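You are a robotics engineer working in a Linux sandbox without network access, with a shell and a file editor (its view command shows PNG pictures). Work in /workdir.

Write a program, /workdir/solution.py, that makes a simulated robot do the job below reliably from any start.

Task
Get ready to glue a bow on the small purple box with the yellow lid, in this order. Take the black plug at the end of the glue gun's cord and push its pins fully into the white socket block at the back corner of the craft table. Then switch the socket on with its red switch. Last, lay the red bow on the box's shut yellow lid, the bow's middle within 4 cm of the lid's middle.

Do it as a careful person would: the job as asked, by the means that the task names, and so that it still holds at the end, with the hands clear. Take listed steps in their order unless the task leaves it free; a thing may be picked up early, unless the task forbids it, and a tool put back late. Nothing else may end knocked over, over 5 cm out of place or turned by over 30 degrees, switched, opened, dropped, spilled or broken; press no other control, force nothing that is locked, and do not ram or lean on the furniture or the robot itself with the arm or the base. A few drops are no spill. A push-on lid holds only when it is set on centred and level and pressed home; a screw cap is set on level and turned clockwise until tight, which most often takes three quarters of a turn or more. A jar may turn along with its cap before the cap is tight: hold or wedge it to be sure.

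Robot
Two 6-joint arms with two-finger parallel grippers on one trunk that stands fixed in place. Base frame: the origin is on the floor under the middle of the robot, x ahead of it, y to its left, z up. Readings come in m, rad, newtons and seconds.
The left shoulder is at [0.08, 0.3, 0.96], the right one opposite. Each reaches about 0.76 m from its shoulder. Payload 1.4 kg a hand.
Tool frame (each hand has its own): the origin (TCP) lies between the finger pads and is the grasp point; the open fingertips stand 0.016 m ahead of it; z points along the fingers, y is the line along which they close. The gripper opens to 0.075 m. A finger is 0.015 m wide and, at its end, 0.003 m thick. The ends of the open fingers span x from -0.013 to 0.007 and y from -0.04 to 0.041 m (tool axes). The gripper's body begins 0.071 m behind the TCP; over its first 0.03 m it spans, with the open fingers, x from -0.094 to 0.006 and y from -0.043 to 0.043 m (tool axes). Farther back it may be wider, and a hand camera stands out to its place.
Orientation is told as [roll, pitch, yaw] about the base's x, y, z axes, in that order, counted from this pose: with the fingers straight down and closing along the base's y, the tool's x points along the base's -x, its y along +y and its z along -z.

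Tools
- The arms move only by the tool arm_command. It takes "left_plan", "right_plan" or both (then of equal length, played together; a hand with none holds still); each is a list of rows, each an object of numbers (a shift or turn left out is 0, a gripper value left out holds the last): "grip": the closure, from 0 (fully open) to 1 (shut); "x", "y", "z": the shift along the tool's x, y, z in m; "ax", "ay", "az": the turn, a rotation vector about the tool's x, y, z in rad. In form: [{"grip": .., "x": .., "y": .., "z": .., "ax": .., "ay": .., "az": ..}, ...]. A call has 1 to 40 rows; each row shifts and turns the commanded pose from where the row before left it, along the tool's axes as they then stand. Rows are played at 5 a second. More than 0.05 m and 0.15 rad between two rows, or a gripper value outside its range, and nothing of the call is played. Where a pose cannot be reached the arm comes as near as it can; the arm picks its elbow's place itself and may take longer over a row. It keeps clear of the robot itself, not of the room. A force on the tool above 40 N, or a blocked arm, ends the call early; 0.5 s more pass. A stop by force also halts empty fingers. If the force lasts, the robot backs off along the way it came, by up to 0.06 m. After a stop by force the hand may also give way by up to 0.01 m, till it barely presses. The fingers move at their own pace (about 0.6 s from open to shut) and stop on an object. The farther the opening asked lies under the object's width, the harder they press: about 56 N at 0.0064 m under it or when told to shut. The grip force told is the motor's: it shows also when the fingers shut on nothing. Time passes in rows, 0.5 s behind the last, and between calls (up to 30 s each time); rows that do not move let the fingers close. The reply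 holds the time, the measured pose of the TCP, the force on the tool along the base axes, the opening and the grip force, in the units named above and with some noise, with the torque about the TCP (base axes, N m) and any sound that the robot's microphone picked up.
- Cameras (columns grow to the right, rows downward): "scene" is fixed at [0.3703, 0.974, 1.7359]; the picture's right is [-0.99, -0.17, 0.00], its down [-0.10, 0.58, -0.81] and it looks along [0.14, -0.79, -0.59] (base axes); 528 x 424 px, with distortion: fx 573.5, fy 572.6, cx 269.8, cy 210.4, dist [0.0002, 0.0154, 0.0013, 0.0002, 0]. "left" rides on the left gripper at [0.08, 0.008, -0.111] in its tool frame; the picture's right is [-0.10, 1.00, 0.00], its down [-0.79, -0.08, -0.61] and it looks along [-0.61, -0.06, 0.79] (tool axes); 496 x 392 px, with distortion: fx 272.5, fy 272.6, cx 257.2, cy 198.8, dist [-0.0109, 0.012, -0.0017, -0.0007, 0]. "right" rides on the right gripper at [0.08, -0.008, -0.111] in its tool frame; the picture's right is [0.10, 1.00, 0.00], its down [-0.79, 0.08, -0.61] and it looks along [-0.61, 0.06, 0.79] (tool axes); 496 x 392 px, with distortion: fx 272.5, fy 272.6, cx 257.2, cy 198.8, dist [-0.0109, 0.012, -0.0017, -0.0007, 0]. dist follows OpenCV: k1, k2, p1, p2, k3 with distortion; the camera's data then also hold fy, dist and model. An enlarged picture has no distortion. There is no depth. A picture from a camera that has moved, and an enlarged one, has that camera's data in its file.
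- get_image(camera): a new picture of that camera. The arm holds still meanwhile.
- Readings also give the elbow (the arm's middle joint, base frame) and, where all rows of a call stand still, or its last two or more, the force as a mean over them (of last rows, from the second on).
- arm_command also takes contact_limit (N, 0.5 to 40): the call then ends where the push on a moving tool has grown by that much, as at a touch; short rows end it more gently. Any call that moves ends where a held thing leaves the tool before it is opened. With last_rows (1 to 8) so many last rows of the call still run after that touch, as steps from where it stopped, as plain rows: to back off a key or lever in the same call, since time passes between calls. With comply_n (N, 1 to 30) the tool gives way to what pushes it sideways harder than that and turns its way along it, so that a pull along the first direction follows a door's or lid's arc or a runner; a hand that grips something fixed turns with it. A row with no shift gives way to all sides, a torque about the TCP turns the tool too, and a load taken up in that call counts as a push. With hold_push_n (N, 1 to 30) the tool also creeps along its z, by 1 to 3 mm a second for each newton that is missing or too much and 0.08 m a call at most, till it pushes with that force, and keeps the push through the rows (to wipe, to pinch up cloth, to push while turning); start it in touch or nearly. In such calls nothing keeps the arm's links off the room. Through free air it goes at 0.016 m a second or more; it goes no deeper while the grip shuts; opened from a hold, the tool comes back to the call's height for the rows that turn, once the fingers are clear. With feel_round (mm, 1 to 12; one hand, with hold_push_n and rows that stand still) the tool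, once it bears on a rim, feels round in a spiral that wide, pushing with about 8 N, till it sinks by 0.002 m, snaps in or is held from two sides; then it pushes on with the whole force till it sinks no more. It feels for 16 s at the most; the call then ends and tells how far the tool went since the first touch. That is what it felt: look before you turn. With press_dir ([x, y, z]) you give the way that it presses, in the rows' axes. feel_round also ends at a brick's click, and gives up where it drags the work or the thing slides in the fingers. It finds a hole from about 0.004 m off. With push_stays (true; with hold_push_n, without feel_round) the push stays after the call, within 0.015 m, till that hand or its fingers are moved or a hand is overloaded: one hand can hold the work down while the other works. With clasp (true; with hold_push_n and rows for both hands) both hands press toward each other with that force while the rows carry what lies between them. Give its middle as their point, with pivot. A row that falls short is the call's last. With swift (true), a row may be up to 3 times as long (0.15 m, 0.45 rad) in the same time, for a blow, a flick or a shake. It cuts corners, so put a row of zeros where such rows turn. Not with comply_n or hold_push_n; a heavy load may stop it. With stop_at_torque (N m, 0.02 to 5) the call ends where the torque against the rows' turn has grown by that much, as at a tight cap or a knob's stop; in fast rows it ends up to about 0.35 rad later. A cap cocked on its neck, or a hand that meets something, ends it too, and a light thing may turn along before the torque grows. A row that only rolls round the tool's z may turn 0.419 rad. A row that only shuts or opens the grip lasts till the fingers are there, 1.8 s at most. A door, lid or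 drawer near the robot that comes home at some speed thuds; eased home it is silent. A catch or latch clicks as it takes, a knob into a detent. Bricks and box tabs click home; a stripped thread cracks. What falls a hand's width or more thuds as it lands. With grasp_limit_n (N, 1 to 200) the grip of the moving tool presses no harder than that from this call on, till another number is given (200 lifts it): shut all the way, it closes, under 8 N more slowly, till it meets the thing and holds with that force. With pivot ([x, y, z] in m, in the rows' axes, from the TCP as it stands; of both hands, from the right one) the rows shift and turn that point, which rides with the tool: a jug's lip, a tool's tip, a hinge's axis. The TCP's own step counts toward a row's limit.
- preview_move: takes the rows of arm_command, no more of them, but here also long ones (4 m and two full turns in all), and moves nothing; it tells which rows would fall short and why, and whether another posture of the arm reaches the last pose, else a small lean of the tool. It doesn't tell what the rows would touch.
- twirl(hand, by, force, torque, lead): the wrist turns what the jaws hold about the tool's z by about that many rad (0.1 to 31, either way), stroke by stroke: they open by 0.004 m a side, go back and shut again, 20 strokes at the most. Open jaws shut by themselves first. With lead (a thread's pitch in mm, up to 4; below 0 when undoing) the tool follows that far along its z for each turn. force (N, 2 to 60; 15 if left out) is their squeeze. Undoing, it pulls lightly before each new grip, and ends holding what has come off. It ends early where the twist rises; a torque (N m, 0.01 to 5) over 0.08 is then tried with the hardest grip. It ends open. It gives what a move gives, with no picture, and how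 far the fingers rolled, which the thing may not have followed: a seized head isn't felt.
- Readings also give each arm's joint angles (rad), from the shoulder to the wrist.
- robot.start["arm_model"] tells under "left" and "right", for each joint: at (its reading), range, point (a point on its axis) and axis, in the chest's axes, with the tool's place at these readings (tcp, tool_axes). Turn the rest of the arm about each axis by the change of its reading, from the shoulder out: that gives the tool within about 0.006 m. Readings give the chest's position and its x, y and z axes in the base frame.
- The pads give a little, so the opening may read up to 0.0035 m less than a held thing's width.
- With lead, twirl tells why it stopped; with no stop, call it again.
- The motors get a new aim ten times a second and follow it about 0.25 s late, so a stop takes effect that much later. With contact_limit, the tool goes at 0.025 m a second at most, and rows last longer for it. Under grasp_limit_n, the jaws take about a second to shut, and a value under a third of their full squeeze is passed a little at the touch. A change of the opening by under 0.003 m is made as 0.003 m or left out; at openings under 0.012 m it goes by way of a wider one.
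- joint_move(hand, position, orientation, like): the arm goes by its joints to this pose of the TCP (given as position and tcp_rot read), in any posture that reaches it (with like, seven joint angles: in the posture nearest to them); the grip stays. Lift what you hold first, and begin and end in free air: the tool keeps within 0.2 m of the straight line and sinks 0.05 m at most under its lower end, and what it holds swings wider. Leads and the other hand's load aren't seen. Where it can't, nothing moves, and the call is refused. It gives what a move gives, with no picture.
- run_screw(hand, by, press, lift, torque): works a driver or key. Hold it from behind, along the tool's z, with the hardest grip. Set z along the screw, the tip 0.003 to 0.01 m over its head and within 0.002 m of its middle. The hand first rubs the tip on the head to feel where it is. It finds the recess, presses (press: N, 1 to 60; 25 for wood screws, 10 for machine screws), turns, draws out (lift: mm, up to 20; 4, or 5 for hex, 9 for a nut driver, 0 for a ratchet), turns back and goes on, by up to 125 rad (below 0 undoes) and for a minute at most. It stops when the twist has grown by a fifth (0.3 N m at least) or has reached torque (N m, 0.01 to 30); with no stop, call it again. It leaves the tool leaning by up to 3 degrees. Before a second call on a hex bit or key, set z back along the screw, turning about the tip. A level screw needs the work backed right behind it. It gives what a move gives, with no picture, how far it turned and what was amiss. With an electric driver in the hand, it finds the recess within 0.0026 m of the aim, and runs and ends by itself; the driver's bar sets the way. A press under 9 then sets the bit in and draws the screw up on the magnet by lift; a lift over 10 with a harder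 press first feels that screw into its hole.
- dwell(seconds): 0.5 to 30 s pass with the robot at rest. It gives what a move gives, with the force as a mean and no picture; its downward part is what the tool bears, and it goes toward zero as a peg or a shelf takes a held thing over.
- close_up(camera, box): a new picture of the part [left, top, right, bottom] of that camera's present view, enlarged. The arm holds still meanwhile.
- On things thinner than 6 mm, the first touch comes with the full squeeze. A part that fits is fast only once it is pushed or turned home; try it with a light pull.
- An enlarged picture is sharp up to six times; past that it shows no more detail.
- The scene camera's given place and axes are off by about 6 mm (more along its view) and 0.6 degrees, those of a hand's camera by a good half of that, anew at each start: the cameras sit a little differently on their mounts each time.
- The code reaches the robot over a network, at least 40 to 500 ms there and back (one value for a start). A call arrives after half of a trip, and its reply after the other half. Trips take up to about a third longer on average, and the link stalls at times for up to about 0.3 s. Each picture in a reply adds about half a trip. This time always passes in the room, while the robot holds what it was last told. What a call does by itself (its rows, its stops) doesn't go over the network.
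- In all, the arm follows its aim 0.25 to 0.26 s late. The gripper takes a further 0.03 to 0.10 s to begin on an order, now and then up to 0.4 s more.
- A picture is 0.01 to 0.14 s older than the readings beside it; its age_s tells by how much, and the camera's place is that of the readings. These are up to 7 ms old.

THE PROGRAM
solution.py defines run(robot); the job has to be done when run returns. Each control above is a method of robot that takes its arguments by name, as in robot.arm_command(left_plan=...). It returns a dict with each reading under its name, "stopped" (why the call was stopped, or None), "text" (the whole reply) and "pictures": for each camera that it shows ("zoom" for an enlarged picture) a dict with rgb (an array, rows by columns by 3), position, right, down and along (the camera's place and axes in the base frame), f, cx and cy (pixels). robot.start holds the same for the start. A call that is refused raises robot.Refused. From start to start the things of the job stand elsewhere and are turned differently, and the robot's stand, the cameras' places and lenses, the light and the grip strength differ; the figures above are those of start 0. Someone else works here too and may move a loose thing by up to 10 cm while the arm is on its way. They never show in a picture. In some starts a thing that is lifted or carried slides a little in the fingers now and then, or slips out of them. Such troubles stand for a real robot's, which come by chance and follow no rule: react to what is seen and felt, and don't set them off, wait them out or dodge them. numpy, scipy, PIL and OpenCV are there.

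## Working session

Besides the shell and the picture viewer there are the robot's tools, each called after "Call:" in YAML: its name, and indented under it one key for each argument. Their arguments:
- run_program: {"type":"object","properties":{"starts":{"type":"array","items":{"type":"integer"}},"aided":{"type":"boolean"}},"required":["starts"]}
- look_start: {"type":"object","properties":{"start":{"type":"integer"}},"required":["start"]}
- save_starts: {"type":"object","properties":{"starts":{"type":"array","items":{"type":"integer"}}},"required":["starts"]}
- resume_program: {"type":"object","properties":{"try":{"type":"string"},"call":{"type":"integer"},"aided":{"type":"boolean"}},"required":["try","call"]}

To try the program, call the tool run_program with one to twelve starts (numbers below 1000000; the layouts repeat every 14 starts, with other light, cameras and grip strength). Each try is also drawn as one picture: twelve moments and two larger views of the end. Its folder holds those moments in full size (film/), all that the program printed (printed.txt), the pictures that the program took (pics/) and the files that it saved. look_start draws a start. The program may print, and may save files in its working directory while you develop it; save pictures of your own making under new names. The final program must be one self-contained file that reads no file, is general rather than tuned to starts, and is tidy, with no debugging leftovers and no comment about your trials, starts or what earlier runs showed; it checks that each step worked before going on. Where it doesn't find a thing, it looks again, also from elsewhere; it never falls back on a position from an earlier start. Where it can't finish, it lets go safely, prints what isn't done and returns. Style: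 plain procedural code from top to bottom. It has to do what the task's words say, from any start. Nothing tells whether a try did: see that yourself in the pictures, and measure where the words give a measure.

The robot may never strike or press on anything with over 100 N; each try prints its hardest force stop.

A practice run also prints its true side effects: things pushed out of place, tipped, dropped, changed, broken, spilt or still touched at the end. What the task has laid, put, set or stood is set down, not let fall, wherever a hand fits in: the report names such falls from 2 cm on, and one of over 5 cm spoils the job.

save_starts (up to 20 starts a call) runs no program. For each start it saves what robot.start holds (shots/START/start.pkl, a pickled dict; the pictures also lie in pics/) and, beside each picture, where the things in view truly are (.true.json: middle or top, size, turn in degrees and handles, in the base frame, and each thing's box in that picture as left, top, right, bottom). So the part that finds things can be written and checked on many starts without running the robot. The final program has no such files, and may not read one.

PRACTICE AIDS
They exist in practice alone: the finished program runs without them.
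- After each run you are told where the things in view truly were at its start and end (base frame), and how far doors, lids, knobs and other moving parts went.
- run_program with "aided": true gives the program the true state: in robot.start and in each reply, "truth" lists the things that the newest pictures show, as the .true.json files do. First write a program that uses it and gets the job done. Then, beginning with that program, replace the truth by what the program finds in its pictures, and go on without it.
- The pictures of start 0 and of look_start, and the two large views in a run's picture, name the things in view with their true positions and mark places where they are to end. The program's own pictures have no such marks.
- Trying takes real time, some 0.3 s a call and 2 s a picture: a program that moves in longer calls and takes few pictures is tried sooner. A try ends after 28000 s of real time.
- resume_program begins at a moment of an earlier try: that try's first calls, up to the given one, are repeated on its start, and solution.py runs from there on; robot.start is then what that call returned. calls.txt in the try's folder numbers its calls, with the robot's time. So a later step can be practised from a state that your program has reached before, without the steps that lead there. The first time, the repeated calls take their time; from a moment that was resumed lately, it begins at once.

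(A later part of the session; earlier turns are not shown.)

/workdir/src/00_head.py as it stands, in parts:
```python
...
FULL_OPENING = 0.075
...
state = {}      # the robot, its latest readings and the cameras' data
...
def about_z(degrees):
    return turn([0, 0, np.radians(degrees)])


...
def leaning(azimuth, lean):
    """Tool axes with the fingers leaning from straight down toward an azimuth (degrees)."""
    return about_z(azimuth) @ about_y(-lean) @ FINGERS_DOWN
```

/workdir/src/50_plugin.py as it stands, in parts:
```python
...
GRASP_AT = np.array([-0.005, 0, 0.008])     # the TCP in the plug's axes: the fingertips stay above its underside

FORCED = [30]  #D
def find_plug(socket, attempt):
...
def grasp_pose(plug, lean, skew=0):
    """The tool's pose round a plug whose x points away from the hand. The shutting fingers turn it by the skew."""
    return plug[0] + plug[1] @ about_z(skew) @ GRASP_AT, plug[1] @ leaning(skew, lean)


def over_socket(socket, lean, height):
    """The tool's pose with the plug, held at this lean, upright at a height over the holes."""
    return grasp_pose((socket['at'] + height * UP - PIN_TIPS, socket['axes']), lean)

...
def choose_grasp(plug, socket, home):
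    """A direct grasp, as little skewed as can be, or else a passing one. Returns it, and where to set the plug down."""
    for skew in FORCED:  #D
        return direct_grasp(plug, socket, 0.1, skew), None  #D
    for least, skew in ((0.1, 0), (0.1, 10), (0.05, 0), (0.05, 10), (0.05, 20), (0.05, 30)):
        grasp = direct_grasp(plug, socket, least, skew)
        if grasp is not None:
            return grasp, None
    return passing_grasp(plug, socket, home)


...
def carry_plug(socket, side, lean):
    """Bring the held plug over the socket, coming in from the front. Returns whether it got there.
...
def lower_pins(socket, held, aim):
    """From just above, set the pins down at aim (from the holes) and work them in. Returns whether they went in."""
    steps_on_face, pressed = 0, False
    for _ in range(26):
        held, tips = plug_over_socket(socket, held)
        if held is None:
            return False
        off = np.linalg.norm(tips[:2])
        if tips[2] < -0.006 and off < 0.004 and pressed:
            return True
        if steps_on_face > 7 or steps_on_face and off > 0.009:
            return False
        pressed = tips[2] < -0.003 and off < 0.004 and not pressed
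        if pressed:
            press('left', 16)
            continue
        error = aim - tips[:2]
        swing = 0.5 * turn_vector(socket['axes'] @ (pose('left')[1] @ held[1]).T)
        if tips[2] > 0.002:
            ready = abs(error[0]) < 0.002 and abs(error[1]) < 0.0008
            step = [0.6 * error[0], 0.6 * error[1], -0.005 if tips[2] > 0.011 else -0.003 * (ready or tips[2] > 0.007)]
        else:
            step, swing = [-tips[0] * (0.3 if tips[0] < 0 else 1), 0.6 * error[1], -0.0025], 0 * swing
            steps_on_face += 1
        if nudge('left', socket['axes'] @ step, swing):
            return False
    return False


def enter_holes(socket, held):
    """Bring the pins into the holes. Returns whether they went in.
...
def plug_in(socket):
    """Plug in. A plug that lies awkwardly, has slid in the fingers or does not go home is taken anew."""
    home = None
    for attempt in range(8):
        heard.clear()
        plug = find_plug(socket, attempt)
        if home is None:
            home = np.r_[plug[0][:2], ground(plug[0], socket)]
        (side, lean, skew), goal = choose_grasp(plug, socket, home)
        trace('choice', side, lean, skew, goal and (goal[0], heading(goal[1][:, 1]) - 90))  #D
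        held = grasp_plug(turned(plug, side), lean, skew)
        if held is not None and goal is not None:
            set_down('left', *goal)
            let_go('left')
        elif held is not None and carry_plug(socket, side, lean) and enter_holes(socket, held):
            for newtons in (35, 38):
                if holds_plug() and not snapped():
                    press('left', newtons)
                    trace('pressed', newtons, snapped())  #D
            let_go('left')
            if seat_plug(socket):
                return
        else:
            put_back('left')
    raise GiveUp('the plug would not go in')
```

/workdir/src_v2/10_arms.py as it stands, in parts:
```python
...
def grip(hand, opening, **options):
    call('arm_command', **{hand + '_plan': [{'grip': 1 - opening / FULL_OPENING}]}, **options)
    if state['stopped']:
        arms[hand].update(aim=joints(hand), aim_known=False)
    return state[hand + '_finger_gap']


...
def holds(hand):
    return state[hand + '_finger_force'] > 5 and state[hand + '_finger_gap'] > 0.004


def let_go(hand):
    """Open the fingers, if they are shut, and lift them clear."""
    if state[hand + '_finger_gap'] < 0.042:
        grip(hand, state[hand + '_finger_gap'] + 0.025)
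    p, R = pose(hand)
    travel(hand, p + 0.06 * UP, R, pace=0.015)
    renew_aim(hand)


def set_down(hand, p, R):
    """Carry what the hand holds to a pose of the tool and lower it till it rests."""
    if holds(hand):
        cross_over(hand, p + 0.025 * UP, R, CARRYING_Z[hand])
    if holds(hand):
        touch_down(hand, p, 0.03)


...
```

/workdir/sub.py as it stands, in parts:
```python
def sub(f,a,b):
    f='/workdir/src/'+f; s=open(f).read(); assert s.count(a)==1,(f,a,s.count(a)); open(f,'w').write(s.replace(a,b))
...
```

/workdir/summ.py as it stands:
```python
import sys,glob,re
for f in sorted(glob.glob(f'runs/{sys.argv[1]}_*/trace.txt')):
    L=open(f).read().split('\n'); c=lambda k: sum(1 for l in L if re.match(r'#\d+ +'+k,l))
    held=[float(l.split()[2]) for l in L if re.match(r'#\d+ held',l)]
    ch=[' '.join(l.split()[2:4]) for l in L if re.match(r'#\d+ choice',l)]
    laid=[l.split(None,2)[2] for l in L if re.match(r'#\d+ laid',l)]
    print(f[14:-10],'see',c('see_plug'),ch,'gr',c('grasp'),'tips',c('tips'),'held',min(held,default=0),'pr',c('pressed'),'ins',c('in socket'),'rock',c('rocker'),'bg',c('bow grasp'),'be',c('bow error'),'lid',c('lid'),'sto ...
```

```bash
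cd /workdir; cat src/70_bow.py
```

```text
# ---------------------------------------------------------------- the lid and the bow
# Each is a dict: 'at' is its middle, 'heading' that of its long side.

BOW_OPENING = 0.046


def see_lid(view):
    """The lid: the place where its rectangle best covers what is yellow at its height. None if it doesn't show."""
    cell = 0.004
    x, y = np.meshgrid(np.arange(0.1, 0.95, cell), np.arange(-0.8, 0.2, cell), indexing='ij')
    grid = np.stack([x, y, np.full_like(x, LID_Z)], -1)
    pixels = project(view, grid)
    yellow, black = (sample(colour_mask(view, name).astype(np.float32), pixels) for name in ('yellow', 'black'))
    plan = np.float32(np.where(yellow > 0.5, 1, -1.0 * (black < 0.5)) * in_picture(view, pixels))
    offsets = np.stack(np.meshgrid(*[np.arange(-36, 37) * cell] * 2, indexing='ij'), -1)
    best = (0, None)
    for yaw in range(0, 180, 3):
        outside = (np.abs(offsets @ about_z(yaw)[:2, :2]) - LID_HALF).max(-1)
        shape = np.float32(np.where(outside < 0, 1, -1.0 * (outside < 0.016)))
        score = cv2.filter2D(plan, -1, shape, borderType=cv2.BORDER_CONSTANT)
        score *= cv2.filter2D(np.float32(yellow), -1, np.float32(outside < 0)) > 0.3 * (outside < 0).sum()
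        if score.max() > best[0]:
            best = score.max(), dict(at=grid.reshape(-1, 3)[score.argmax()], heading=yaw)
    trace('see_lid', best[0] * cell ** 2 / (4 * LID_HALF.prod()), best[1], truth('keepsake box'))  #D
    return best[1] if best[0] * cell ** 2 > 0.45 * 4 * LID_HALF.prod() else None


def fit_lid(view, lid):
    """Shift and turn the lid, and tilt and raise the camera, till the lid's edges fall on their pictures.

    Returns the lid and the view, or None if too few edges do.
    """
    def placed(x):
        return (dict(at=lid['at'] + x[3:] * [1, 1, 0], heading=lid['heading'] + np.degrees(x[2])),
                moved(view, x * [1, 1, 0, 0, 0, 1]))

    def pixels_of(x, points):
        trial, trial_view = placed(x)
        return project(trial_view, trial['at'] + points @ about_z(trial['heading']).T)

    outward = np.repeat([[1.0, 0, 0], [-1, 0, 0], [0, 1, 0], [0, -1, 0]], 20, 0)
    along = np.cross(UP, outward)
    points = (outward + along * np.tile(np.linspace(-0.85, 0.85, 20), 4)[:, None]) * np.r_[LID_HALF, 0]
    eye = (view['t'] - lid['at']) @ about_z(lid['heading'])
    points -= np.outer(((eye - points) * outward).sum(1) > 0, LID_THICKNESS * UP)
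    yellow, black = (colour_mask(view, name).astype(np.float32) for name in ('yellow', 'black'))
    x = np.zeros(6)
    for reach in (0.04, 0.025, 0.015, 0.008, 0.004):
        pixels = pixels_of(x, points[:, None] + np.linspace(-reach, reach, 81)[:, None] * outward[:, None])
        index = np.cumsum(sample(yellow, pixels) - 0.5, 1).argmax(1)
        seen, beyond = (pixels[np.arange(80), np.clip(index + k, 0, 80)] for k in (0, 8))
        good = (index > 3) & (index < 77) & in_picture(view, beyond) & (sample(black, beyond) < 0.5)
        if good.sum() < 25:
            return None

        def misfit(x):
            edge = pixels_of(x, points)
            line = unit(pixels_of(x, points + 0.01 * along) - edge)
            return ((edge - seen)[:, 0] * line[:, 1] - (edge - seen)[:, 1] * line[:, 0])[good]

        x = robust_fit(misfit, x, [0.05, 0.05, 0.3, 0.05, 0.05, 0.015], max(1, 300 * reach))
    fitting = (np.abs(misfit(x)) < 2).sum()
    trace('fit_lid', fitting, good.reshape(4, 20).sum(1), np.degrees(x[:3]), x[3:] * 1000)  #D
    return placed(x) if fitting >= 30 else None


def sight_lid():
    """Measure the lid with the right hand and correct its readings by it. Returns the lid and the view, or None."""
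    view = whole_view('right')
    lid = see_lid(view)
    fitted = None if lid is None else fit_lid(view, lid)
    if fitted is not None:
        lid, better = fitted
        correct_readings(view, better)
        drift = arms['right']['shift'] * [1, 1, 0]
        lid['at'], better['t'] = lid['at'] - drift, better['t'] - drift
        arms['right']['shift'] -= drift
        trace('lid', lid, np.degrees(turn_vector(arms['right']['turn'])), arms['right']['shift'] * 1000)  #D
    return fitted


def find_lid(attempt=0):
    spots = [(0.48, -0.42, LID_Z), (0.5, -0.28, LID_Z), (0.38, -0.46, LID_Z)]
    for distance, swing in np.roll([(0.3, 0), (0.33, -15), (0.28, 15)], -attempt, 0):
        near = search('right', spots, see_lid, 'the box')['at']
        cross_over('right', *look_pose('right', near, distance, swing), 1.03)
        sighted = sight_lid()
        if sighted is not None:
            return sighted
    raise GiveUp('the lid could not be measured')


def from_box(points, lid):
    """How far points lie from the box under this lid."""
    offsets = (points - lid['at']) @ about_z(lid['heading'])
    offsets[..., :2] = np.abs(offsets[..., :2]) - LID_HALF
    return np.linalg.norm(np.maximum(offsets, 0), axis=-1)


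def has_two_loops(view, red, blob):
    """Whether a patch is full of red toward both ends and narrow between them."""
    points = blob['points'][sample(red.astype(np.float32), project(view, blob['points'])) > 0.5]
    along = (points - blob['at']) @ about_z(blob['heading'])[:, 0] / blob['length']
    widths = np.histogram(along, np.linspace(-0.45, 0.45, 16))[0]
    loop = min((along < 0).sum(), (along > 0).sum()) * blob['area'] / len(blob['points'])
    return loop > 2.5e-4 and widths[4:11].min() < 0.65 * min(widths[:6].max(), widths[9:].max())


def see_bow(view, near, radius):
    """The bow, known by its two red loops, on the level of a point that it lies near. None if it doesn't show."""
    red = colour_mask(view, 'red')
    found = blobs(view, red, near[2], around(near, radius), 0.001, join=0.016)
    for b in found: trace('  red', b['at'], b['length'], b['width'], b['area'] * 1e4, b['heading'])  #D
    found = [b for b in found
             if 0.045 < b['length'] < 0.095 and 0.012 < b['width'] < 0.5 * b['length'] and has_two_loops(view, red, b)]
    trace('see_bow', len(found), truth('bow'))  #D
    return min(found, key=lambda b: np.linalg.norm(b['at'] - near), default=None)


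def recognise_bow(view):
    for blob in blobs(view, colour_mask(view, 'red'), BOW_Z, (0.2, 0.8, -0.52, 0.25), join=0.016):
        if 2e-4 < blob['area'] < 2e-3:
            bow = see_bow(close_view(view['camera'], blob['at'], 0.07), blob['at'], 0.07)
            if bow is not None:
                return bow
    return None


def bow_look_poses(bow, lid):
    """Poses above the box's height for a look at the bow; first those where the box does not hide it."""
    ends = bow['at'] + np.outer([-0.035, 0.035], about_z(bow['heading'])[:, 0])
    poses = [look_pose('right', bow['at'], 0.3, swing) for swing in (0, 20, -20, 40, -40)]
    poses = [(np.r_[p[:2], max(p[2], 1.01)], R) for p, R in poses]

    def hidden(look):
        eye = look[0] + look[1] @ arms['right']['lens']
        return from_box(np.linspace(ends, eye, 30), lid).min() < 0.015

    return sorted(poses, key=hidden)


def find_bow(lid):
    """Find the bow on the chest, and measure it from close above with the right hand."""
    spots = [(0.5, -0.22, CHEST_Z), (0.6, -0.2, CHEST_Z), (0.42, -0.1, CHEST_Z), (0.55, -0.35, CHEST_Z)]
    for attempt in range(4):
        near = search('right', spots, recognise_bow, 'the red bow')
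        cross_over('right', *bow_look_poses(near, lid)[attempt], 1.01)
        bow = see_bow(close_view('right', near['at'], 0.08), near['at'], 0.08) or recognise_bow(whole_view('right'))
        if bow is not None:
            return bow
    raise GiveUp('the red bow could not be measured')


def over_lid(lid, lean):
    """Tool axes for laying the bow on the lid, clear of its knob, and their lean, as near this one as can be."""
    straight = heading(lid['at'] - arms['right']['points'][0])
    off = (lid['heading'] - straight + 90) % 180 - 90
    azimuth = straight + np.sign(off) * max(abs(off) - 45, 0)
    while lean < 55 and room('right', lid['at'] + 0.03 * UP, leaning(azimuth, lean)) < 0.2:
        lean += 3
    return leaning(azimuth, lean), lean


def choose_bow_grasp(bow, lid, berth):
    """How far the fingers' azimuth is turned from the bow's heading, and their lean; the box is given a berth."""
    least, options = over_lid(lid, 10)[1], []
    for skew in (0, 10, -10, 20, -20, 30, -30, 40, -40):
        for side in (0, 180):
            for lean in range(5, 50, 5):
                R = leaning(bow['heading'] + side + skew, lean)
                p = bow['at'] - BOW_HEIGHT * UP - R @ FINGERTIP
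                balls, radii = hand_balls(p, R, BOW_OPENING)
                clearance = (from_box(balls, lid) - radii).min()
                spare = room('right', p + 0.01 * UP, R) if clearance > 0 else -1
                if spare > 0.05:
                    cost = (skew / 25) ** 2 + max(lean - 15, 0) / 15 + max(least - lean, 0) / 35
                    options.append((cost - 6 * min(spare, 0.3) - 150 * min(clearance, berth), side + skew, lean))
    if not options:
        raise GiveUp('no grasp of the bow can be reached')
    return min(options)[1:]


def grasp_bow(bow, lid, berth):
    """Set the open fingertips down on both sides of the bow's knot and shut them. Returns their lean, or None."""
    skew, lean = choose_bow_grasp(bow, lid, berth)
    R, at = leaning(bow['heading'] + skew, lean), bow['at']
    trace('bow grasp', heading(R[:, 1]) - 90, skew % 180, lean)  #D

    def tool_at(height):
        return at + (height - BOW_HEIGHT) * UP - R @ FINGERTIP

    grip('right', BOW_OPENING)
    if cross_over('right', tool_at(0.07), R, 1.01):
        return None
    for height in (0.035, 0.014, 0.014, 0.014, None):
        view = close_view('right', at, 0.06)
        bow, sight = see_bow(view, at, 0.06), unit(at - view['t'])
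        if bow is None or np.linalg.norm(bow['at'] - at) > 0.04:
            return None
        if sight[2] < -0.42:
            at = bow['at']
        else:                                   # a grazing view tells the direction, but not the distance
            across = unit(np.cross(UP, sight))
            at = at + across * (across @ (bow['at'] - at))
        error = tool_at(0) - pose('right')[0]
        trace('bow error', error * 1000)  #D
        if height is None or np.linalg.norm(error) < 0.007:
            break
        if rise('right', tool_at(0.022)[2]) or travel('right', tool_at(height), R, pace=0.01):
            return None
        if height < 0.02:
            if not touch_down('right', tool_at(0), 0.02):
                return None
            p, axes = pose('right')
            trace('touched', p + axes @ FINGERTIP, at)  #D
            arms['right']['shift'][2] += at[2] - BOW_HEIGHT - (p + axes @ FINGERTIP)[2]
    take_hold('right', grasp_limit_n=20)
    trace('gap', state['right_finger_gap'], state['right_finger_force'])  #D
    return lean if holds('right') else None


def set_bow_down(lid, lean):
    """Carry the bow to the middle of the lid and set it down there. Returns whether it did."""
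    close = False
    for _ in range(8):
        R, lean = over_lid(lid, lean)
        p = lid['at'] - R @ FINGERTIP
        cross_over('right', p + 0.04 * UP if close else p - 0.12 * R[:, 2], R, 1.0 if close else 1.02)
        if not holds('right'):
            return False
        sighted = sight_lid()
        expected, lid = lid, (sighted or find_lid())[0]
        still = sighted is not None and np.linalg.norm(lid['at'] - expected['at']) < 0.025
        if close and still:
            p = lid['at'] - R @ FINGERTIP
            travel('right', p + 0.014 * UP, R, pace=0.01)
            return holds('right') and touch_down('right', p, 0.015) and holds('right')
        close = still
    return False


def look_at_lid(looks):
    """The lid, and the bow if one of so many looks shows it on the lid (else None)."""
    for attempt in range(looks):
        lid, view = find_lid(attempt)
        bow = see_bow(view, lid['at'] + BOW_HEIGHT * UP, 0.12)
        if bow is not None and from_box(bow['at'], lid) < BOW_HEIGHT + 0.001:
            return lid, bow
    return lid, None


def lay_bow():
    """Lay the bow on the lid and check its place; a bow that got away or lies too far out is taken up again."""
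    laid = False
    for berth in (0.02, 0.03, 0.02, 0.04, 0.02, None):
        lid, bow = look_at_lid(3 if laid else 1)
        trace('laid', bow and (bow['at'] - lid['at']) * 1000, laid)  #D
        if laid and bow is not None and np.linalg.norm((bow['at'] - lid['at'])[:2]) < 0.027:
            return
        if berth is not None:
            lean = grasp_bow(bow or find_bow(lid), lid, berth)
            laid = lean is not None and set_bow_down(lid, lean)
            if laid:
                let_go('right')
            else:
                put_back('right')
    raise GiveUp('the bow got away too often')
```

```bash
cd /workdir; for f in runs/035_*/trace.txt runs/034_*/trace.txt; do grep -E "held" $f | head -1| cut -c1-120; done; for s in 313 315 316; do echo == $s; grep -E " grasp|choice|gap|lag|down|cord" runs/037_start$s/trace.txt | grep -v tips | head -24 | cut -c1-170; done
```

```text
#43 held 0.790 [0.2 -0.1 10.7] [0.3 -1.6 0.1] -144.000
#40 held 0.790 [1.9 -0.0 13.1] [0.3 -3.2 0.5] -144.000
#45 held 0.860 [2.3 -0.0 10.8] [-0.3 -1.3 0.4] -138.000
#41 held 0.810 [0.5 0.0 9.0] [-0.6 -1.3 0.2] -138.000
#48 held 0.780 [4.8 -0.1 16.3] [-1.1 -5.4 0.6] -144.000
#47 held 0.850 [4.1 0.0 9.2] [-0.497 -0.237 0.462] -132.000
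#35 held 0.770 [-0.8 0.3 8.4] [0.3 -1.2 -0.1] -144.000
#42 held 0.820 [-1.6 0.1 9.6] [0.7 -1.8 0.3] -144.000
#40 held 0.840 [0.6 0.3 10.4] [0.2 -3.9 0.1] -138.000
#41 held 0.860 [1.4 0.1 8.8] [0.166 -0.554 0.378] -135.000
#46 held 0.810 [0.6 0.1 8.6] [0.3 -1.5 0.3] -138.000
#40 held 0.850 [1.7 0.0 9.7] [0.071 -0.906 -0.064] -144.000
#41 held 0.780 [-0.1 0.1 10.2] [0.513 -0.944 -0.119] -144.000
#44 held 0.900 [2.2 0.2 11.9] [0.1 5.1 -0.1] -144.000
== 313
#13 lag left None [3.7 0.1 13.8] True
#27 choice 0 36 30 None
#32 grasp 0.070 0.900 [6.9 -24.5 -60.8] [-0.873 0.236 0.072] [0.447 0.141 0.853] None
#34 grasp 0.035 0.880 [2.9 -13.1 -29.2] [-0.164 -0.578 -0.188] [0.446 0.139 0.852] None
#36 grasp 0.000 0.880 [1.7 0.3 3.2] [0.042 -0.687 -0.446] [0.446 0.139 0.852] None
#38 grasp 0.000 0.890 [2.3 0.1 3.7] [-0.080 -0.879 -0.586] [0.446 0.139 0.852] None
#40 grasp 0.000 0.870 [2.3 0.1 3.6] [-0.070 -0.811 -0.536] [0.446 0.140 0.852] None
#42 grasp 0.000 0.880 [1.3 0.4 1.2] [-0.122 -0.932 -0.459] [0.446 0.140 0.852] None
#43 gap 0.036 57.000
#67 down [19.0 15.4 11.5 7.5 2.8 0.8 -0.1 -0.6 -1.0 -1.5 -2.3 -3.0 -3.4 -3.8 -4.6 -5.1 -5.3 -5.7]
#81 choice 0 36 30 None
#86 grasp 0.070 0.920 [6.6 -26.4 -61.4] [-1.5 -0.3 -0.3] [0.441 0.140 0.853] None
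#88 grasp 0.035 0.880 [3.7 -13.7 -30.1] [-0.410 -0.353 -0.376] [0.440 0.138 0.853] None
#90 grasp 0.000 0.880 [2.6 0.1 3.3] [-0.114 -0.577 -0.465] [0.440 0.138 0.852] None
#92 grasp 0.000 0.880 [3.7 -0.1 3.9] [-0.209 -1.021 -0.443] [0.440 0.138 0.852] None
#94 grasp 0.000 0.840 [0.502 0.644 0.861] [0.018 -0.769 -0.492] [0.440 0.139 0.852] None
#95 gap 0.036 56.700
#128 lag left None [6.3 0.9 10.8] False
#153 bow grasp 49.376 0 15
#168 bow grasp 46.217 0 15
#182 down [10.4 6.2 5.6 5.5 5.3 5.1 4.9 4.7]
#185 gap 0.019 14.900
#202 down [14.4 10.1 6.1 2.7 1.3 -0.5 -0.9 -1.0 -1.2 -1.4 -1.7 -2.0]
== 315
#13 lag left None [0.6 0.4 13.7] True
#27 choice 0 48 30 None
#32 grasp 0.070 0.900 [5.6 -29.5 -60.4] [-0.6 1.4 -0.4] [0.538 0.145 0.854] None
#34 grasp 0.035 0.870 [1.3 -16.6 -28.3] [-0.365 -0.054 -0.882] [0.536 0.142 0.854] None
#36 grasp 0.000 0.760 [-0.6 -1.5 3.0] [-0.380 -0.078 -0.388] [0.536 0.141 0.854] None
#38 grasp 0.000 0.750 [-0.1 -0.4 3.2] [-0.381 -0.226 -0.482] [0.536 0.141 0.854] None
#40 grasp 0.000 0.750 [-0.0 -0.3 3.2] [-0.337 -0.298 -0.377] [0.536 0.142 0.854] None
#42 grasp 0.000 0.760 [0.7 -0.3 3.3] [-0.285 -0.413 -0.452] [0.536 0.141 0.854] None
#44 grasp 0.000 0.750 [2.1 -0.2 2.6] [-0.456 -0.908 -0.327] [0.536 0.142 0.855] None
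#46 grasp 0.000 0.770 [1.5 0.0 1.7] [-0.363 -0.852 -0.212] [0.536 0.142 0.854] None
#47 gap 0.049 59.300
#68 choice 0 48 30 None
#73 grasp 0.070 0.890 [10.0 -25.1 -62.7] [-0.2 1.6 0.1] [0.542 0.120 0.853] None
#75 grasp 0.035 0.900 [3.7 -16.3 -30.2] [-0.135 -0.076 -0.677] [0.540 0.117 0.853] None
#77 grasp 0.000 0.860 [1.6 -0.4 2.2] [0.178 -0.133 -0.288] [0.540 0.116 0.852] None
#79 grasp 0.000 0.800 [2.0 -0.5 4.1] [0.009 -0.302 -0.548] [0.540 0.116 0.853] None
#81 grasp 0.000 0.860 [1.1 -0.2 2.1] [0.091 -0.358 -0.418] [0.540 0.116 0.853] None
#83 grasp 0.000 0.840 [-0.769 0.290 -0.412] [0.044 -0.231 -0.317] [0.540 0.116 0.853] None
#84 gap 0.036 59.900
#144 bow grasp -44.136 0 15
#158 down [8.9 5.4 5.2 5.1 5.0 5.0 4.9 4.6]
#161 gap 0.018 17.500
#180 down [18.8 18.7 16.8 13.7 11.9 4.4 4.0 2.3 1.1 0.7 0.3 0.1 -0.1 -0.3]
== 316
#21 choice 0 42 30 None
#26 grasp 0.070 0.900 [25.4 -7.9 -59.6] [0.268 -0.327 0.998] [0.426 0.128 0.855] None
#28 grasp 0.035 0.900 [13.5 -3.9 -29.1] [0.273 -0.464 0.515] [0.425 0.129 0.854] None
#30 grasp 0.000 0.930 [2.9 0.1 3.6] [-0.9 -1.3 -1.1] [0.425 0.129 0.853] None
#32 grasp 0.000 0.930 [2.6 -1.5 3.8] [-0.9 -1.4 -1.3] [0.425 0.129 0.853] None
#34 grasp 0.000 0.890 [-0.284 0.217 0.422] [-0.7 -1.1 -1.3] [0.425 0.129 0.853] None
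#35 gap 0.036 53.700
#53 down [20.3 15.5 11.7 6.9 3.6 0.7 0.1 -0.5 -0.8 -0.9 -1.5 -2.0]
#68 choice 0 42 30 None
#73 grasp 0.070 0.900 [22.5 -6.7 -63.5] [0.184 -0.371 0.762] [0.449 0.115 0.853] None
#75 grasp 0.035 0.830 [13.3 -2.9 -29.2] [-0.546 -0.589 0.164] [0.448 0.116 0.852] None
#77 grasp 0.000 0.940 [2.2 0.2 2.9] [-0.677 -0.846 -0.635] [0.448 0.118 0.851] None
#79 grasp 0.000 0.930 [1.9 -0.4 3.0] [-0.691 -0.961 -0.698] [0.448 0.118 0.852] None
#81 grasp 0.000 0.930 [1.6 -1.3 3.9] [-0.914 -1.052 -0.484] [0.449 0.118 0.852] None
#83 grasp 0.000 0.920 [0.2 -0.5 1.5] [-0.937 -1.035 -0.501] [0.448 0.118 0.852] None
#84 gap 0.036 53.300
#115 lag left None [5.1 -0.2 15.9] False
#139 bow grasp -55.433 20 45
#152 down [7.5 7.5 7.6 7.4 6.4 5.9 5.4]
#155 gap 0.018 15.200
#170 down [6.5 4.0 3.4 1.4 1.7 1.3 0.9 0.8 0.3 -0.1]
```

```bash
cd /workdir; cat > /tmp/e2.py <<'E'
from sub import sub
f='50_plugin.py'
sub(f,'''    """The tool's pose round a plug whose x points away from the hand. The shutting fingers turn it by the skew."""
    return plug[0] + plug[1] @ about_z(skew) @ GRASP_AT, plug[1] @ leaning(skew, lean)
''','''    """The tool's pose round a plug whose x points away from the hand.

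    Fingers that come in askew turn the plug square as they shut, and squeeze it forward a little.
    """
    at = about_z(skew) @ (GRASP_AT + [0.00025 * abs(skew), 0, 0])
    return plug[0] + plug[1] @ at, plug[1] @ leaning(skew, lean)
''')
sub(f,'''(0.05, 20), (0.05, 30)):''','''(0.05, 15), (0.03, 20)):''')
sub(f,'FORCED = [30]','FORCED = [20]')
sub(f,'''        if held is not None and goal is not None:
            set_down('left', *goal)
            let_go('left')
        elif held is not None and carry_plug(socket, side, lean) and enter_holes(socket, held):''','''        if held is None:
            let_go('left')
        elif goal is not None:
            set_down('left', *goal)
            let_go('left')
        elif carry_plug(socket, side, lean) and enter_holes(socket, held):''')
sub('10_arms.py','''    if state[hand + '_finger_gap'] < 0.042:
        grip(hand, state[hand + '_finger_gap'] + 0.025)
''','''    if holds(hand) or state[hand + '_finger_gap'] < 0.042:
        grip(hand, min(state[hand + '_finger_gap'] + 0.025, FULL_OPENING))
''')
E
PYTHONPATH=.:$PYTHONPATH python3 /tmp/e2.py; python3 build.py
```

```text
1525 lines
```

Call:
run_program:
  starts: [329,343,321,324,327]

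```text
start 329: the program ran to its end; ended at 232 s after 153 calls; force stops 0; side effects: none; picture: runs/038_start329/film.png
truly, at the start (base frame, m): glue gun plug middle [0.535, 0.14, 0.841], turned 154.0 degrees; table socket middle [0.68, 0.4, 0.791], turned -90.0 degrees; socket switch middle [0.68, 0.332, 0.803], turned to -11.0 degrees (shut -11.0, open 11.0); bow middle [0.426, -0.27, 0.825], turned -45.0 degrees; keepsake box middle [0.624, -0.43, 0.882], turned -82.0 degrees; ink pad middle [0.415, -0.15, 0.827], turned -93.0 degrees; glue gun cord middle [0.335, 0.409, 0.775]; keepsake box drawer middle [0.606, -0.433, 0.842], slid to 0.0 (shut 0.0, open 0.095); rubber stamp middle [0.42, -0.05, 0.851], turned -82.0 degrees; hot glue stick middle [0.54, 0.52, 0.867], slid to 0.0 (shut 0.0, open 0.049); keepsake box lid middle [0.62, -0.431, 0.948], turned to -0.0 degrees (shut 0.0, open 110.0); stick-on gem middle [0.545, -0.08, 0.825], turned -90.0 degrees; top craft chest drawer middle [0.502, -0.13, 0.697], slid to 0.0 (shut 0.0, open 0.353); backing card middle [0.545, -0.057, 0.82], turned -90.0 degrees; stick-on gem middle [0.545, -0.035, 0.825], turned -90.0 degrees; glue gun middle [0.54, 0.604, 0.815], turned 90.0 degrees
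truly, at the end (base frame, m): glue gun plug middle [0.68, 0.4, 0.805], turned -90.0 degrees; table socket middle [0.68, 0.4, 0.791], turned -90.0 degrees; socket switch middle [0.68, 0.332, 0.803], turned to 11.0 degrees (shut -11.0, open 11.0); bow middle [0.62, -0.433, 0.956], turned -39.0 degrees; keepsake box middle [0.623, -0.43, 0.882], turned -82.0 degrees; glue gun cord middle [0.334, 0.433, 0.767]; keepsake box lid middle [0.619, -0.43, 0.948], turned to -0.0 degrees (shut 0.0, open 110.0); ink pad middle [0.415, -0.15, 0.827], turned -93.0 degrees; hot glue stick middle [0.54, 0.52, 0.867], slid to 0.0 (shut 0.0, open 0.049); keepsake box drawer middle [0.605, -0.432, 0.842], slid to 0.0002 (shut 0.0, open 0.095); rubber stamp middle [0.42, -0.05, 0.851], turned -82.0 degrees; stick-on gem middle [0.545, -0.08, 0.825], turned -90.0 degrees; backing card middle [0.545, -0.057, 0.82], turned -90.0 degrees
truly, parts that move: socket switch turns from -11 (shut) to 11 (open) degrees: -11 at the start, -11 to 11 on the way, 11 at the end; keepsake box drawer slides from 0 (shut) to 95 (open) mm: 0 at the start, 0 to 0.2 on the way, 0.2 at the end; hot glue stick slides from 0 (shut) to 49 (open) mm: 0 at the start, 0 to 0 on the way, 0 at the end; keepsake box lid turns from 0 (shut) to 110 (open) degrees: -0 at the start, -0 to -0 on the way, -0 at the end; top craft chest drawer slides from 0 (shut) to 353 (open) mm: 0 at the start, 0 to 0 on the way, 0 at the end; small spray bottle trigger turns from 0 (shut) to 20 (open) degrees: -0 at the start, -0 to -0 on the way, -0 at the end; dial turns from 0 (shut) to 355 (open) degrees: 0 at the start, 0 to 0 on the way, 0 at the end
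All done.

start 343: the program ran to its end; ended at 234 s after 182 calls; force stops 0; side effects: none; picture: runs/038_start343/film.png
truly, at the start (base frame, m): glue gun plug middle [0.535, 0.14, 0.841], turned 154.0 degrees; table socket middle [0.68, 0.4, 0.791], turned -90.0 degrees; socket switch middle [0.68, 0.332, 0.803], turned to -11.0 degrees (shut -11.0, open 11.0); bow middle [0.426, -0.27, 0.825], turned -45.0 degrees; keepsake box middle [0.624, -0.43, 0.882], turned -82.0 degrees; ink pad middle [0.415, -0.15, 0.827], turned -93.0 degrees; glue gun cord middle [0.335, 0.409, 0.775]; keepsake box drawer middle [0.606, -0.433, 0.842], slid to 0.0 (shut 0.0, open 0.095); rubber stamp middle [0.42, -0.05, 0.851], turned -82.0 degrees; hot glue stick middle [0.54, 0.52, 0.867], slid to 0.0 (shut 0.0, open 0.049); keepsake box lid middle [0.62, -0.431, 0.948], turned to -0.0 degrees (shut 0.0, open 110.0); stick-on gem middle [0.545, -0.08, 0.825], turned -90.0 degrees; top craft chest drawer middle [0.502, -0.13, 0.697], slid to 0.0 (shut 0.0, open 0.353); backing card middle [0.545, -0.057, 0.82], turned -90.0 degrees; stick-on gem middle [0.545, -0.035, 0.825], turned -90.0 degrees; glue gun middle [0.54, 0.604, 0.815], turned 90.0 degrees
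truly, at the end (base frame, m): glue gun plug middle [0.68, 0.4, 0.805], turned -90.0 degrees; table socket middle [0.68, 0.4, 0.791], turned -90.0 degrees; socket switch middle [0.68, 0.332, 0.803], turned to 11.0 degrees (shut -11.0, open 11.0); bow middle [0.619, -0.431, 0.956], turned -37.0 degrees; keepsake box middle [0.619, -0.431, 0.882], turned -82.0 degrees; glue gun cord middle [0.334, 0.432, 0.767]; keepsake box lid middle [0.615, -0.431, 0.948], turned to -0.0 degrees (shut 0.0, open 110.0); ink pad middle [0.415, -0.15, 0.827], turned -93.0 degrees; hot glue stick middle [0.54, 0.52, 0.867], slid to 0.0 (shut 0.0, open 0.049); keepsake box drawer middle [0.601, -0.433, 0.842], slid to 0.0001 (shut 0.0, open 0.095); rubber stamp middle [0.42, -0.05, 0.851], turned -82.0 degrees; glue gun middle [0.54, 0.604, 0.815], turned 90.0 degrees; stick-on gem middle [0.545, -0.08, 0.825], turned -90.0 degrees; backing card middle [0.545, -0.057, 0.82], turned -90.0 degrees
truly, parts that move: socket switch turns from -11 (shut) to 11 (open) degrees: -11 at the start, -11 to 11 on the way, 11 at the end; keepsake box drawer slides from 0 (shut) to 95 (open) mm: 0 at the start, 0 to 0.1 on the way, 0.1 at the end; hot glue stick slides from 0 (shut) to 49 (open) mm: 0 at the start, 0 to 0 on the way, 0 at the end; keepsake box lid turns from 0 (shut) to 110 (open) degrees: -0 at the start, -0 to -0 on the way, -0 at the end; top craft chest drawer slides from 0 (shut) to 353 (open) mm: 0 at the start, 0 to 0 on the way, 0 at the end; small spray bottle trigger turns from 0 (shut) to 20 (open) degrees: -0 at the start, -0 to -0 on the way, -0 at the end; dial turns from 0 (shut) to 355 (open) degrees: 0 at the start, 0 to 0 on the way, 0 at the end
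All done.

start 321: the program ran to its end; ended at 191 s after 143 calls; force stops 0; side effects: none; picture: runs/038_start321/film.png
truly, at the start (base frame, m): glue gun plug middle [0.462, 0.134, 0.841], turned -22.0 degrees; table socket middle [0.58, 0.4, 0.791], turned -90.0 degrees; socket switch middle [0.58, 0.332, 0.803], turned to -11.0 degrees (shut -11.0, open 11.0); bow middle [0.484, -0.186, 0.825], turned -20.0 degrees; keepsake box middle [0.592, -0.417, 0.882], turned -24.0 degrees; ink pad middle [0.315, -0.15, 0.827], turned -93.0 degrees; glue gun cord middle [0.211, 0.361, 0.782]; hot glue stick middle [0.44, 0.52, 0.867], slid to 0.0 (shut 0.0, open 0.049); keepsake box lid middle [0.59, -0.421, 0.948], turned to -0.0 degrees (shut 0.0, open 110.0); stick-on gem middle [0.445, -0.08, 0.825], turned -90.0 degrees; dial middle [0.62, -0.18, 0.868], turned to 0.0 degrees (shut 0.0, open 355.0); top craft chest drawer middle [0.402, -0.13, 0.697], slid to 0.0 (shut 0.0, open 0.353); kitchen timer middle [0.62, -0.18, 0.837], turned -90.0 degrees; backing card middle [0.445, -0.057, 0.82], turned -90.0 degrees; bead jar lid middle [0.62, 0.17, 0.909], turned -90.0 degrees; bead jar middle [0.62, 0.17, 0.866], turned -90.0 degrees
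truly, at the end (base frame, m): glue gun plug middle [0.58, 0.4, 0.805], turned -90.0 degrees; table socket middle [0.58, 0.4, 0.791], turned -90.0 degrees; socket switch middle [0.58, 0.332, 0.803], turned to 11.0 degrees (shut -11.0, open 11.0); bow middle [0.594, -0.425, 0.956], turned -15.0 degrees; keepsake box middle [0.588, -0.416, 0.882], turned -24.0 degrees; hot glue stick middle [0.44, 0.52, 0.867], slid to 0.0 (shut 0.0, open 0.049); keepsake box lid middle [0.587, -0.42, 0.948], turned to -0.0 degrees (shut 0.0, open 110.0); ink pad middle [0.315, -0.15, 0.827], turned -93.0 degrees; glue gun cord middle [0.251, 0.473, 0.767]; keepsake box drawer middle [0.581, -0.433, 0.842], slid to 0.0 (shut 0.0, open 0.095); glue gun middle [0.44, 0.604, 0.815], turned 90.0 degrees; glue gun trigger middle [0.44, 0.597, 0.807], turned to -0.0 degrees (shut 0.0, open 24.0); bead jar lid middle [0.62, 0.17, 0.909], turned -90.0 degrees; paint bottle middle [0.569, 0.194, 1.336], turned -84.0 degrees; stick-on gem middle [0.445, -0.08, 0.825], turned -90.0 degrees; dial middle [0.62, -0.18, 0.868], turned to 0.0 degrees (shut 0.0, open 355.0)
truly, parts that move: socket switch turns from -11 (shut) to 11 (open) degrees: -11 at the start, -11 to 11 on the way, 11 at the end; hot glue stick slides from 0 (shut) to 49 (open) mm: 0 at the start, 0 to 0 on the way, 0 at the end; keepsake box lid turns from 0 (shut) to 110 (open) degrees: -0 at the start, -0 to -0 on the way, -0 at the end; dial turns from 0 (shut) to 355 (open) degrees: 0 at the start, 0 to 0 on the way, 0 at the end; top craft chest drawer slides from 0 (shut) to 353 (open) mm: 0 at the start, 0 to 0 on the way, 0 at the end; small spray bottle trigger turns from 0 (shut) to 20 (open) degrees: -0 at the start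, -0 to -0 on the way, -0 at the end; glue gun trigger turns from 0 (shut) to 24 (open) degrees: -0 at the start, -0 to -0 on the way, -0 at the end; keepsake box drawer slides from 0 (shut) to 95 (open) mm: 0 at the start, 0 to 0 on the way, 0 at the end
All done.

start 324: the program ran to its end; ended at 179 s after 140 calls; force stops 0; side effects: none; picture: runs/038_start324/film.png
truly, at the start (base frame, m): glue gun plug middle [0.391, 0.03, 0.841], turned -28.0 degrees; table socket middle [0.63, 0.35, 0.791], turned -90.0 degrees; socket switch middle [0.63, 0.282, 0.803], turned to -11.0 degrees (shut -11.0, open 11.0); bow middle [0.501, -0.23, 0.825], turned -4.0 degrees; keepsake box middle [0.444, -0.415, 0.882], turned 17.0 degrees; ink pad middle [0.365, -0.2, 0.827], turned -93.0 degrees; rubber stamp middle [0.37, -0.1, 0.851], turned -82.0 degrees; stick-on gem middle [0.495, -0.13, 0.825], turned -90.0 degrees; backing card middle [0.495, -0.107, 0.82], turned -90.0 degrees; stick-on gem middle [0.495, -0.085, 0.825], turned -90.0 degrees; hot glue stick middle [0.49, 0.47, 0.867], slid to 0.0 (shut 0.0, open 0.049); top craft chest drawer middle [0.452, -0.18, 0.697], slid to 0.0 (shut 0.0, open 0.353); keepsake box lid middle [0.445, -0.419, 0.948], turned to -0.0 degrees (shut 0.0, open 110.0); glue gun cord middle [0.216, 0.315, 0.776]; glue gun middle [0.49, 0.554, 0.815], turned 90.0 degrees; sponge middle [0.62, -0.12, 0.836]
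truly, at the end (base frame, m): glue gun plug middle [0.63, 0.35, 0.805], turned -90.0 degrees; table socket middle [0.63, 0.35, 0.791], turned -90.0 degrees; socket switch middle [0.63, 0.282, 0.803], turned to 11.0 degrees (shut -11.0, open 11.0); bow middle [0.441, -0.417, 0.956], turned -15.0 degrees; keepsake box middle [0.444, -0.415, 0.882], turned 17.0 degrees; keepsake box lid middle [0.445, -0.419, 0.948], turned to -0.0 degrees (shut 0.0, open 110.0); hot glue stick middle [0.49, 0.47, 0.867], slid to 0.0 (shut 0.0, open 0.049); ink pad middle [0.365, -0.2, 0.827], turned -93.0 degrees; glue gun cord middle [0.303, 0.431, 0.767]; rubber stamp middle [0.37, -0.1, 0.851], turned -82.0 degrees; stick-on gem middle [0.495, -0.13, 0.825], turned -90.0 degrees; backing card middle [0.495, -0.107, 0.82], turned -90.0 degrees; stick-on gem middle [0.495, -0.085, 0.825], turned -90.0 degrees; dial middle [0.67, -0.23, 0.868], turned to 0.0 degrees (shut 0.0, open 355.0); top craft chest drawer middle [0.452, -0.18, 0.697], slid to 0.0 (shut 0.0, open 0.353); kitchen timer middle [0.67, -0.23, 0.837], turned -90.0 degrees
truly, parts that move: socket switch turns from -11 (shut) to 11 (open) degrees: -11 at the start, -11 to 11 on the way, 11 at the end; hot glue stick slides from 0 (shut) to 49 (open) mm: 0 at the start, 0 to 0 on the way, 0 at the end; top craft chest drawer slides from 0 (shut) to 353 (open) mm: 0 at the start, 0 to 0 on the way, 0 at the end; keepsake box lid turns from 0 (shut) to 110 (open) degrees: -0 at the start, -0 to -0 on the way, -0 at the end; dial turns from 0 (shut) to 355 (open) degrees: 0 at the start, 0 to 0 on the way, 0 at the end; small spray bottle trigger turns from 0 (shut) to 20 (open) degrees: -0 at the start, -0 to -0 on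 the way, -0 at the end
All done.

start 327: the program ran to its end; ended at 214 s after 139 calls; force stops 0; side effects: none; picture: runs/038_start327/film.png
truly, at the start (base frame, m): glue gun plug middle [0.445, 0.138, 0.841], turned 163.0 degrees; table socket middle [0.63, 0.35, 0.791], turned -90.0 degrees; socket switch middle [0.63, 0.282, 0.803], turned to -11.0 degrees (shut -11.0, open 11.0); bow middle [0.51, -0.214, 0.825], turned 48.0 degrees; keepsake box middle [0.438, -0.476, 0.882], turned -108.0 degrees; ink pad middle [0.365, -0.2, 0.827], turned -93.0 degrees; stick-on gem middle [0.495, -0.13, 0.825], turned -90.0 degrees; dial middle [0.67, -0.23, 0.868], turned to 0.0 degrees (shut 0.0, open 355.0); glue gun cord middle [0.27, 0.37, 0.769]; kitchen timer middle [0.67, -0.23, 0.837], turned -90.0 degrees; keepsake box drawer middle [0.421, -0.47, 0.842], slid to 0.0 (shut 0.0, open 0.095); hot glue stick middle [0.49, 0.47, 0.867], slid to 0.0 (shut 0.0, open 0.049); backing card middle [0.495, -0.107, 0.82], turned -90.0 degrees; keepsake box lid middle [0.434, -0.475, 0.948], turned to -0.0 degrees (shut 0.0, open 110.0); top craft chest drawer middle [0.452, -0.18, 0.697], slid to 0.0 (shut 0.0, open 0.353); stick-on gem middle [0.495, -0.085, 0.825], turned -90.0 degrees
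truly, at the end (base frame, m): glue gun plug middle [0.63, 0.35, 0.805], turned -90.0 degrees; table socket middle [0.63, 0.35, 0.791], turned -90.0 degrees; socket switch middle [0.63, 0.282, 0.803], turned to 11.0 degrees (shut -11.0, open 11.0); bow middle [0.423, -0.477, 0.956], turned -62.0 degrees; keepsake box middle [0.436, -0.478, 0.882], turned -108.0 degrees; keepsake box lid middle [0.432, -0.477, 0.948], turned to -0.0 degrees (shut 0.0, open 110.0); keepsake box drawer middle [0.419, -0.472, 0.842], slid to 0.0 (shut 0.0, open 0.095); hot glue stick middle [0.49, 0.47, 0.867], slid to 0.0 (shut 0.0, open 0.049); ink pad middle [0.365, -0.2, 0.827], turned -93.0 degrees; glue gun cord middle [0.292, 0.389, 0.765]; rubber stamp middle [0.37, -0.1, 0.851], turned -82.0 degrees; glue gun middle [0.49, 0.554, 0.815], turned 90.0 degrees; glue gun trigger middle [0.49, 0.547, 0.807], turned to -0.0 degrees (shut 0.0, open 24.0); stick-on gem middle [0.495, -0.13, 0.825], turned -90.0 degrees; backing card middle [0.495, -0.107, 0.82], turned -90.0 degrees; stick-on gem middle [0.495, -0.085, 0.825], turned -90.0 degrees
truly, parts that move: socket switch turns from -11 (shut) to 11 (open) degrees: -11 at the start, -11 to 11 on the way, 11 at the end; dial turns from 0 (shut) to 355 (open) degrees: 0 at the start, 0 to 0 on the way, 0 at the end; keepsake box drawer slides from 0 (shut) to 95 (open) mm: 0 at the start, 0 to 0 on the way, 0 at the end; hot glue stick slides from 0 (shut) to 49 (open) mm: 0 at the start, 0 to 0 on the way, 0 at the end; keepsake box lid turns from 0 (shut) to 110 (open) degrees: -0 at the start, -0 to -0 on the way, -0 at the end; top craft chest drawer slides from 0 (shut) to 353 (open) mm: 0 at the start, 0 to 0 on the way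, 0 at the end; glue gun trigger turns from 0 (shut) to 24 (open) degrees: -0 at the start, -0 to -0 on the way, -0 at the end; small spray bottle trigger turns from 0 (shut) to 20 (open) degrees: -0 at the start, -0 to -0 on the way, -0 at the end
All done.
```

```bash
cd /workdir; python3 summ.py 038; for s in 329 343 321 324 327; do echo == $s; grep -E "choice|gap|stop " runs/038_start$s/trace.txt | cut -c1-150; grep -E "held" runs/038_start$s/trace.txt | head -2| cut -c1-200; done; grep -E "lag|down|cord" runs/038_start343/trace.txt | grep -v tips | cut -c1-200
```

```text
321 see 10 ['0 36'] gr 3 tips 11 held 0.69 pr 1 ins 1 rock 2 bg 1 be 3 lid 4 stops #71lB ['[2.0 -3.5 7.0] True'] #71snap #85click
324 see 6 ['0 36'] gr 5 tips 10 held 0.69 pr 2 ins 1 rock 2 bg 1 be 3 lid 4 stops #65lB #66lB ['[-9.2 0.4 7.0] True'] #66snap #80click
327 see 10 ['0 36'] gr 5 tips 13 held 0.65 pr 2 ins 1 rock 2 bg 1 be 3 lid 4 stops #71lB #72lB ['[-11.9 -0.1 7.0] True'] #72snap #86click
329 see 8 ['0 48'] gr 3 tips 19 held 0.67 pr 1 ins 1 rock 2 bg 1 be 3 lid 4 stops #78lB ['[-2.8 -2.6 7.0] True'] #78snap #94click
343 see 6 ['0 48'] gr 4 tips 37 held 0.57 pr 1 ins 1 rock 2 bg 1 be 3 lid 4 stops #112lB ['[-0.6 0.5 7.0] True'] #112snap #126click
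== 329
#27 choice 0 48 20 None
#37 gap 0.035 59.800
#78 stop left stopped in row 12 (left hand): the arm was blocked; the commanded pose is now the measured one
#124 gap 0.019 15.200
#41 held 0.760 [0.3 0.3 7.2] [-0.6 4.0 -0.9] -132.000
#43 held 0.760 [0.7 0.4 6.6] [-0.596 0.305 -0.848] -128.019
== 343
#23 choice 0 48 20 None
#35 gap 0.035 60.600
#112 stop left stopped in row 12 (left hand): the arm was blocked; the commanded pose is now the measured one
#156 gap 0.018 16.700
#39 held 0.750 [2.2 0.2 9.5] [-0.4 3.9 -1.1] -132.000
#41 held 0.760 [2.4 0.3 9.2] [-0.3 0.3 -1.4] -128.096
== 321
#36 choice 0 36 -20 None
#46 gap 0.035 50.300
#71 stop left stopped in row 9 (left hand): the arm was blocked; the commanded pose is now the measured one
#120 gap 0.018 15.200
#50 held 0.830 [5.1 -0.0 2.3] [0.3 1.8 0.8] -144.000
#52 held 0.790 [5.0 -0.1 2.5] [0.368 -0.219 0.920] -142.200
== 324
#28 choice 0 36 -20 None
#42 gap 0.035 55.100
#65 stop left stopped in row 10 (left hand): the arm was blocked; the commanded pose is now the measured one
#66 stop left stopped in row 11 (left hand): the arm was blocked; the commanded pose is now the measured one
#116 gap 0.019 14.300
#46 held 0.810 [9.5 -0.3 2.0] [0.6 0.7 1.3] -144.000
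#48 held 0.770 [9.5 -0.3 2.1] [0.746 -0.235 1.169] -143.257
== 327
#28 choice 0 36 20 None
#42 gap 0.036 56.600
#71 stop left stopped in row 9 (left hand): the arm was blocked; the commanded pose is now the measured one
#72 stop left stopped in row 8 (left hand): the arm was blocked; the commanded pose is now the measured one
#117 gap 0.018 14.500
#46 held 0.690 [9.2 0.9 2.2] [0.7 -1.9 -1.5] -144.000
#48 held 0.670 [9.2 0.9 2.3] [0.7 -0.3 -1.8] -145.952
#13 lag left None [-0.8 -0.4 11.9] True
#21 lag left None [8.4 -2.4 10.0] True
#114 lag left None [6.3 1.3 14.9] False
#153 down [10.7 6.7 6.5 6.4 6.2 5.8 5.6 5.5]
#175 down [19.7 18.6 17.8 16.1 10.0 9.2 5.7 1.4 1.3 1.1 0.9 0.7 0.5 0.2]
```

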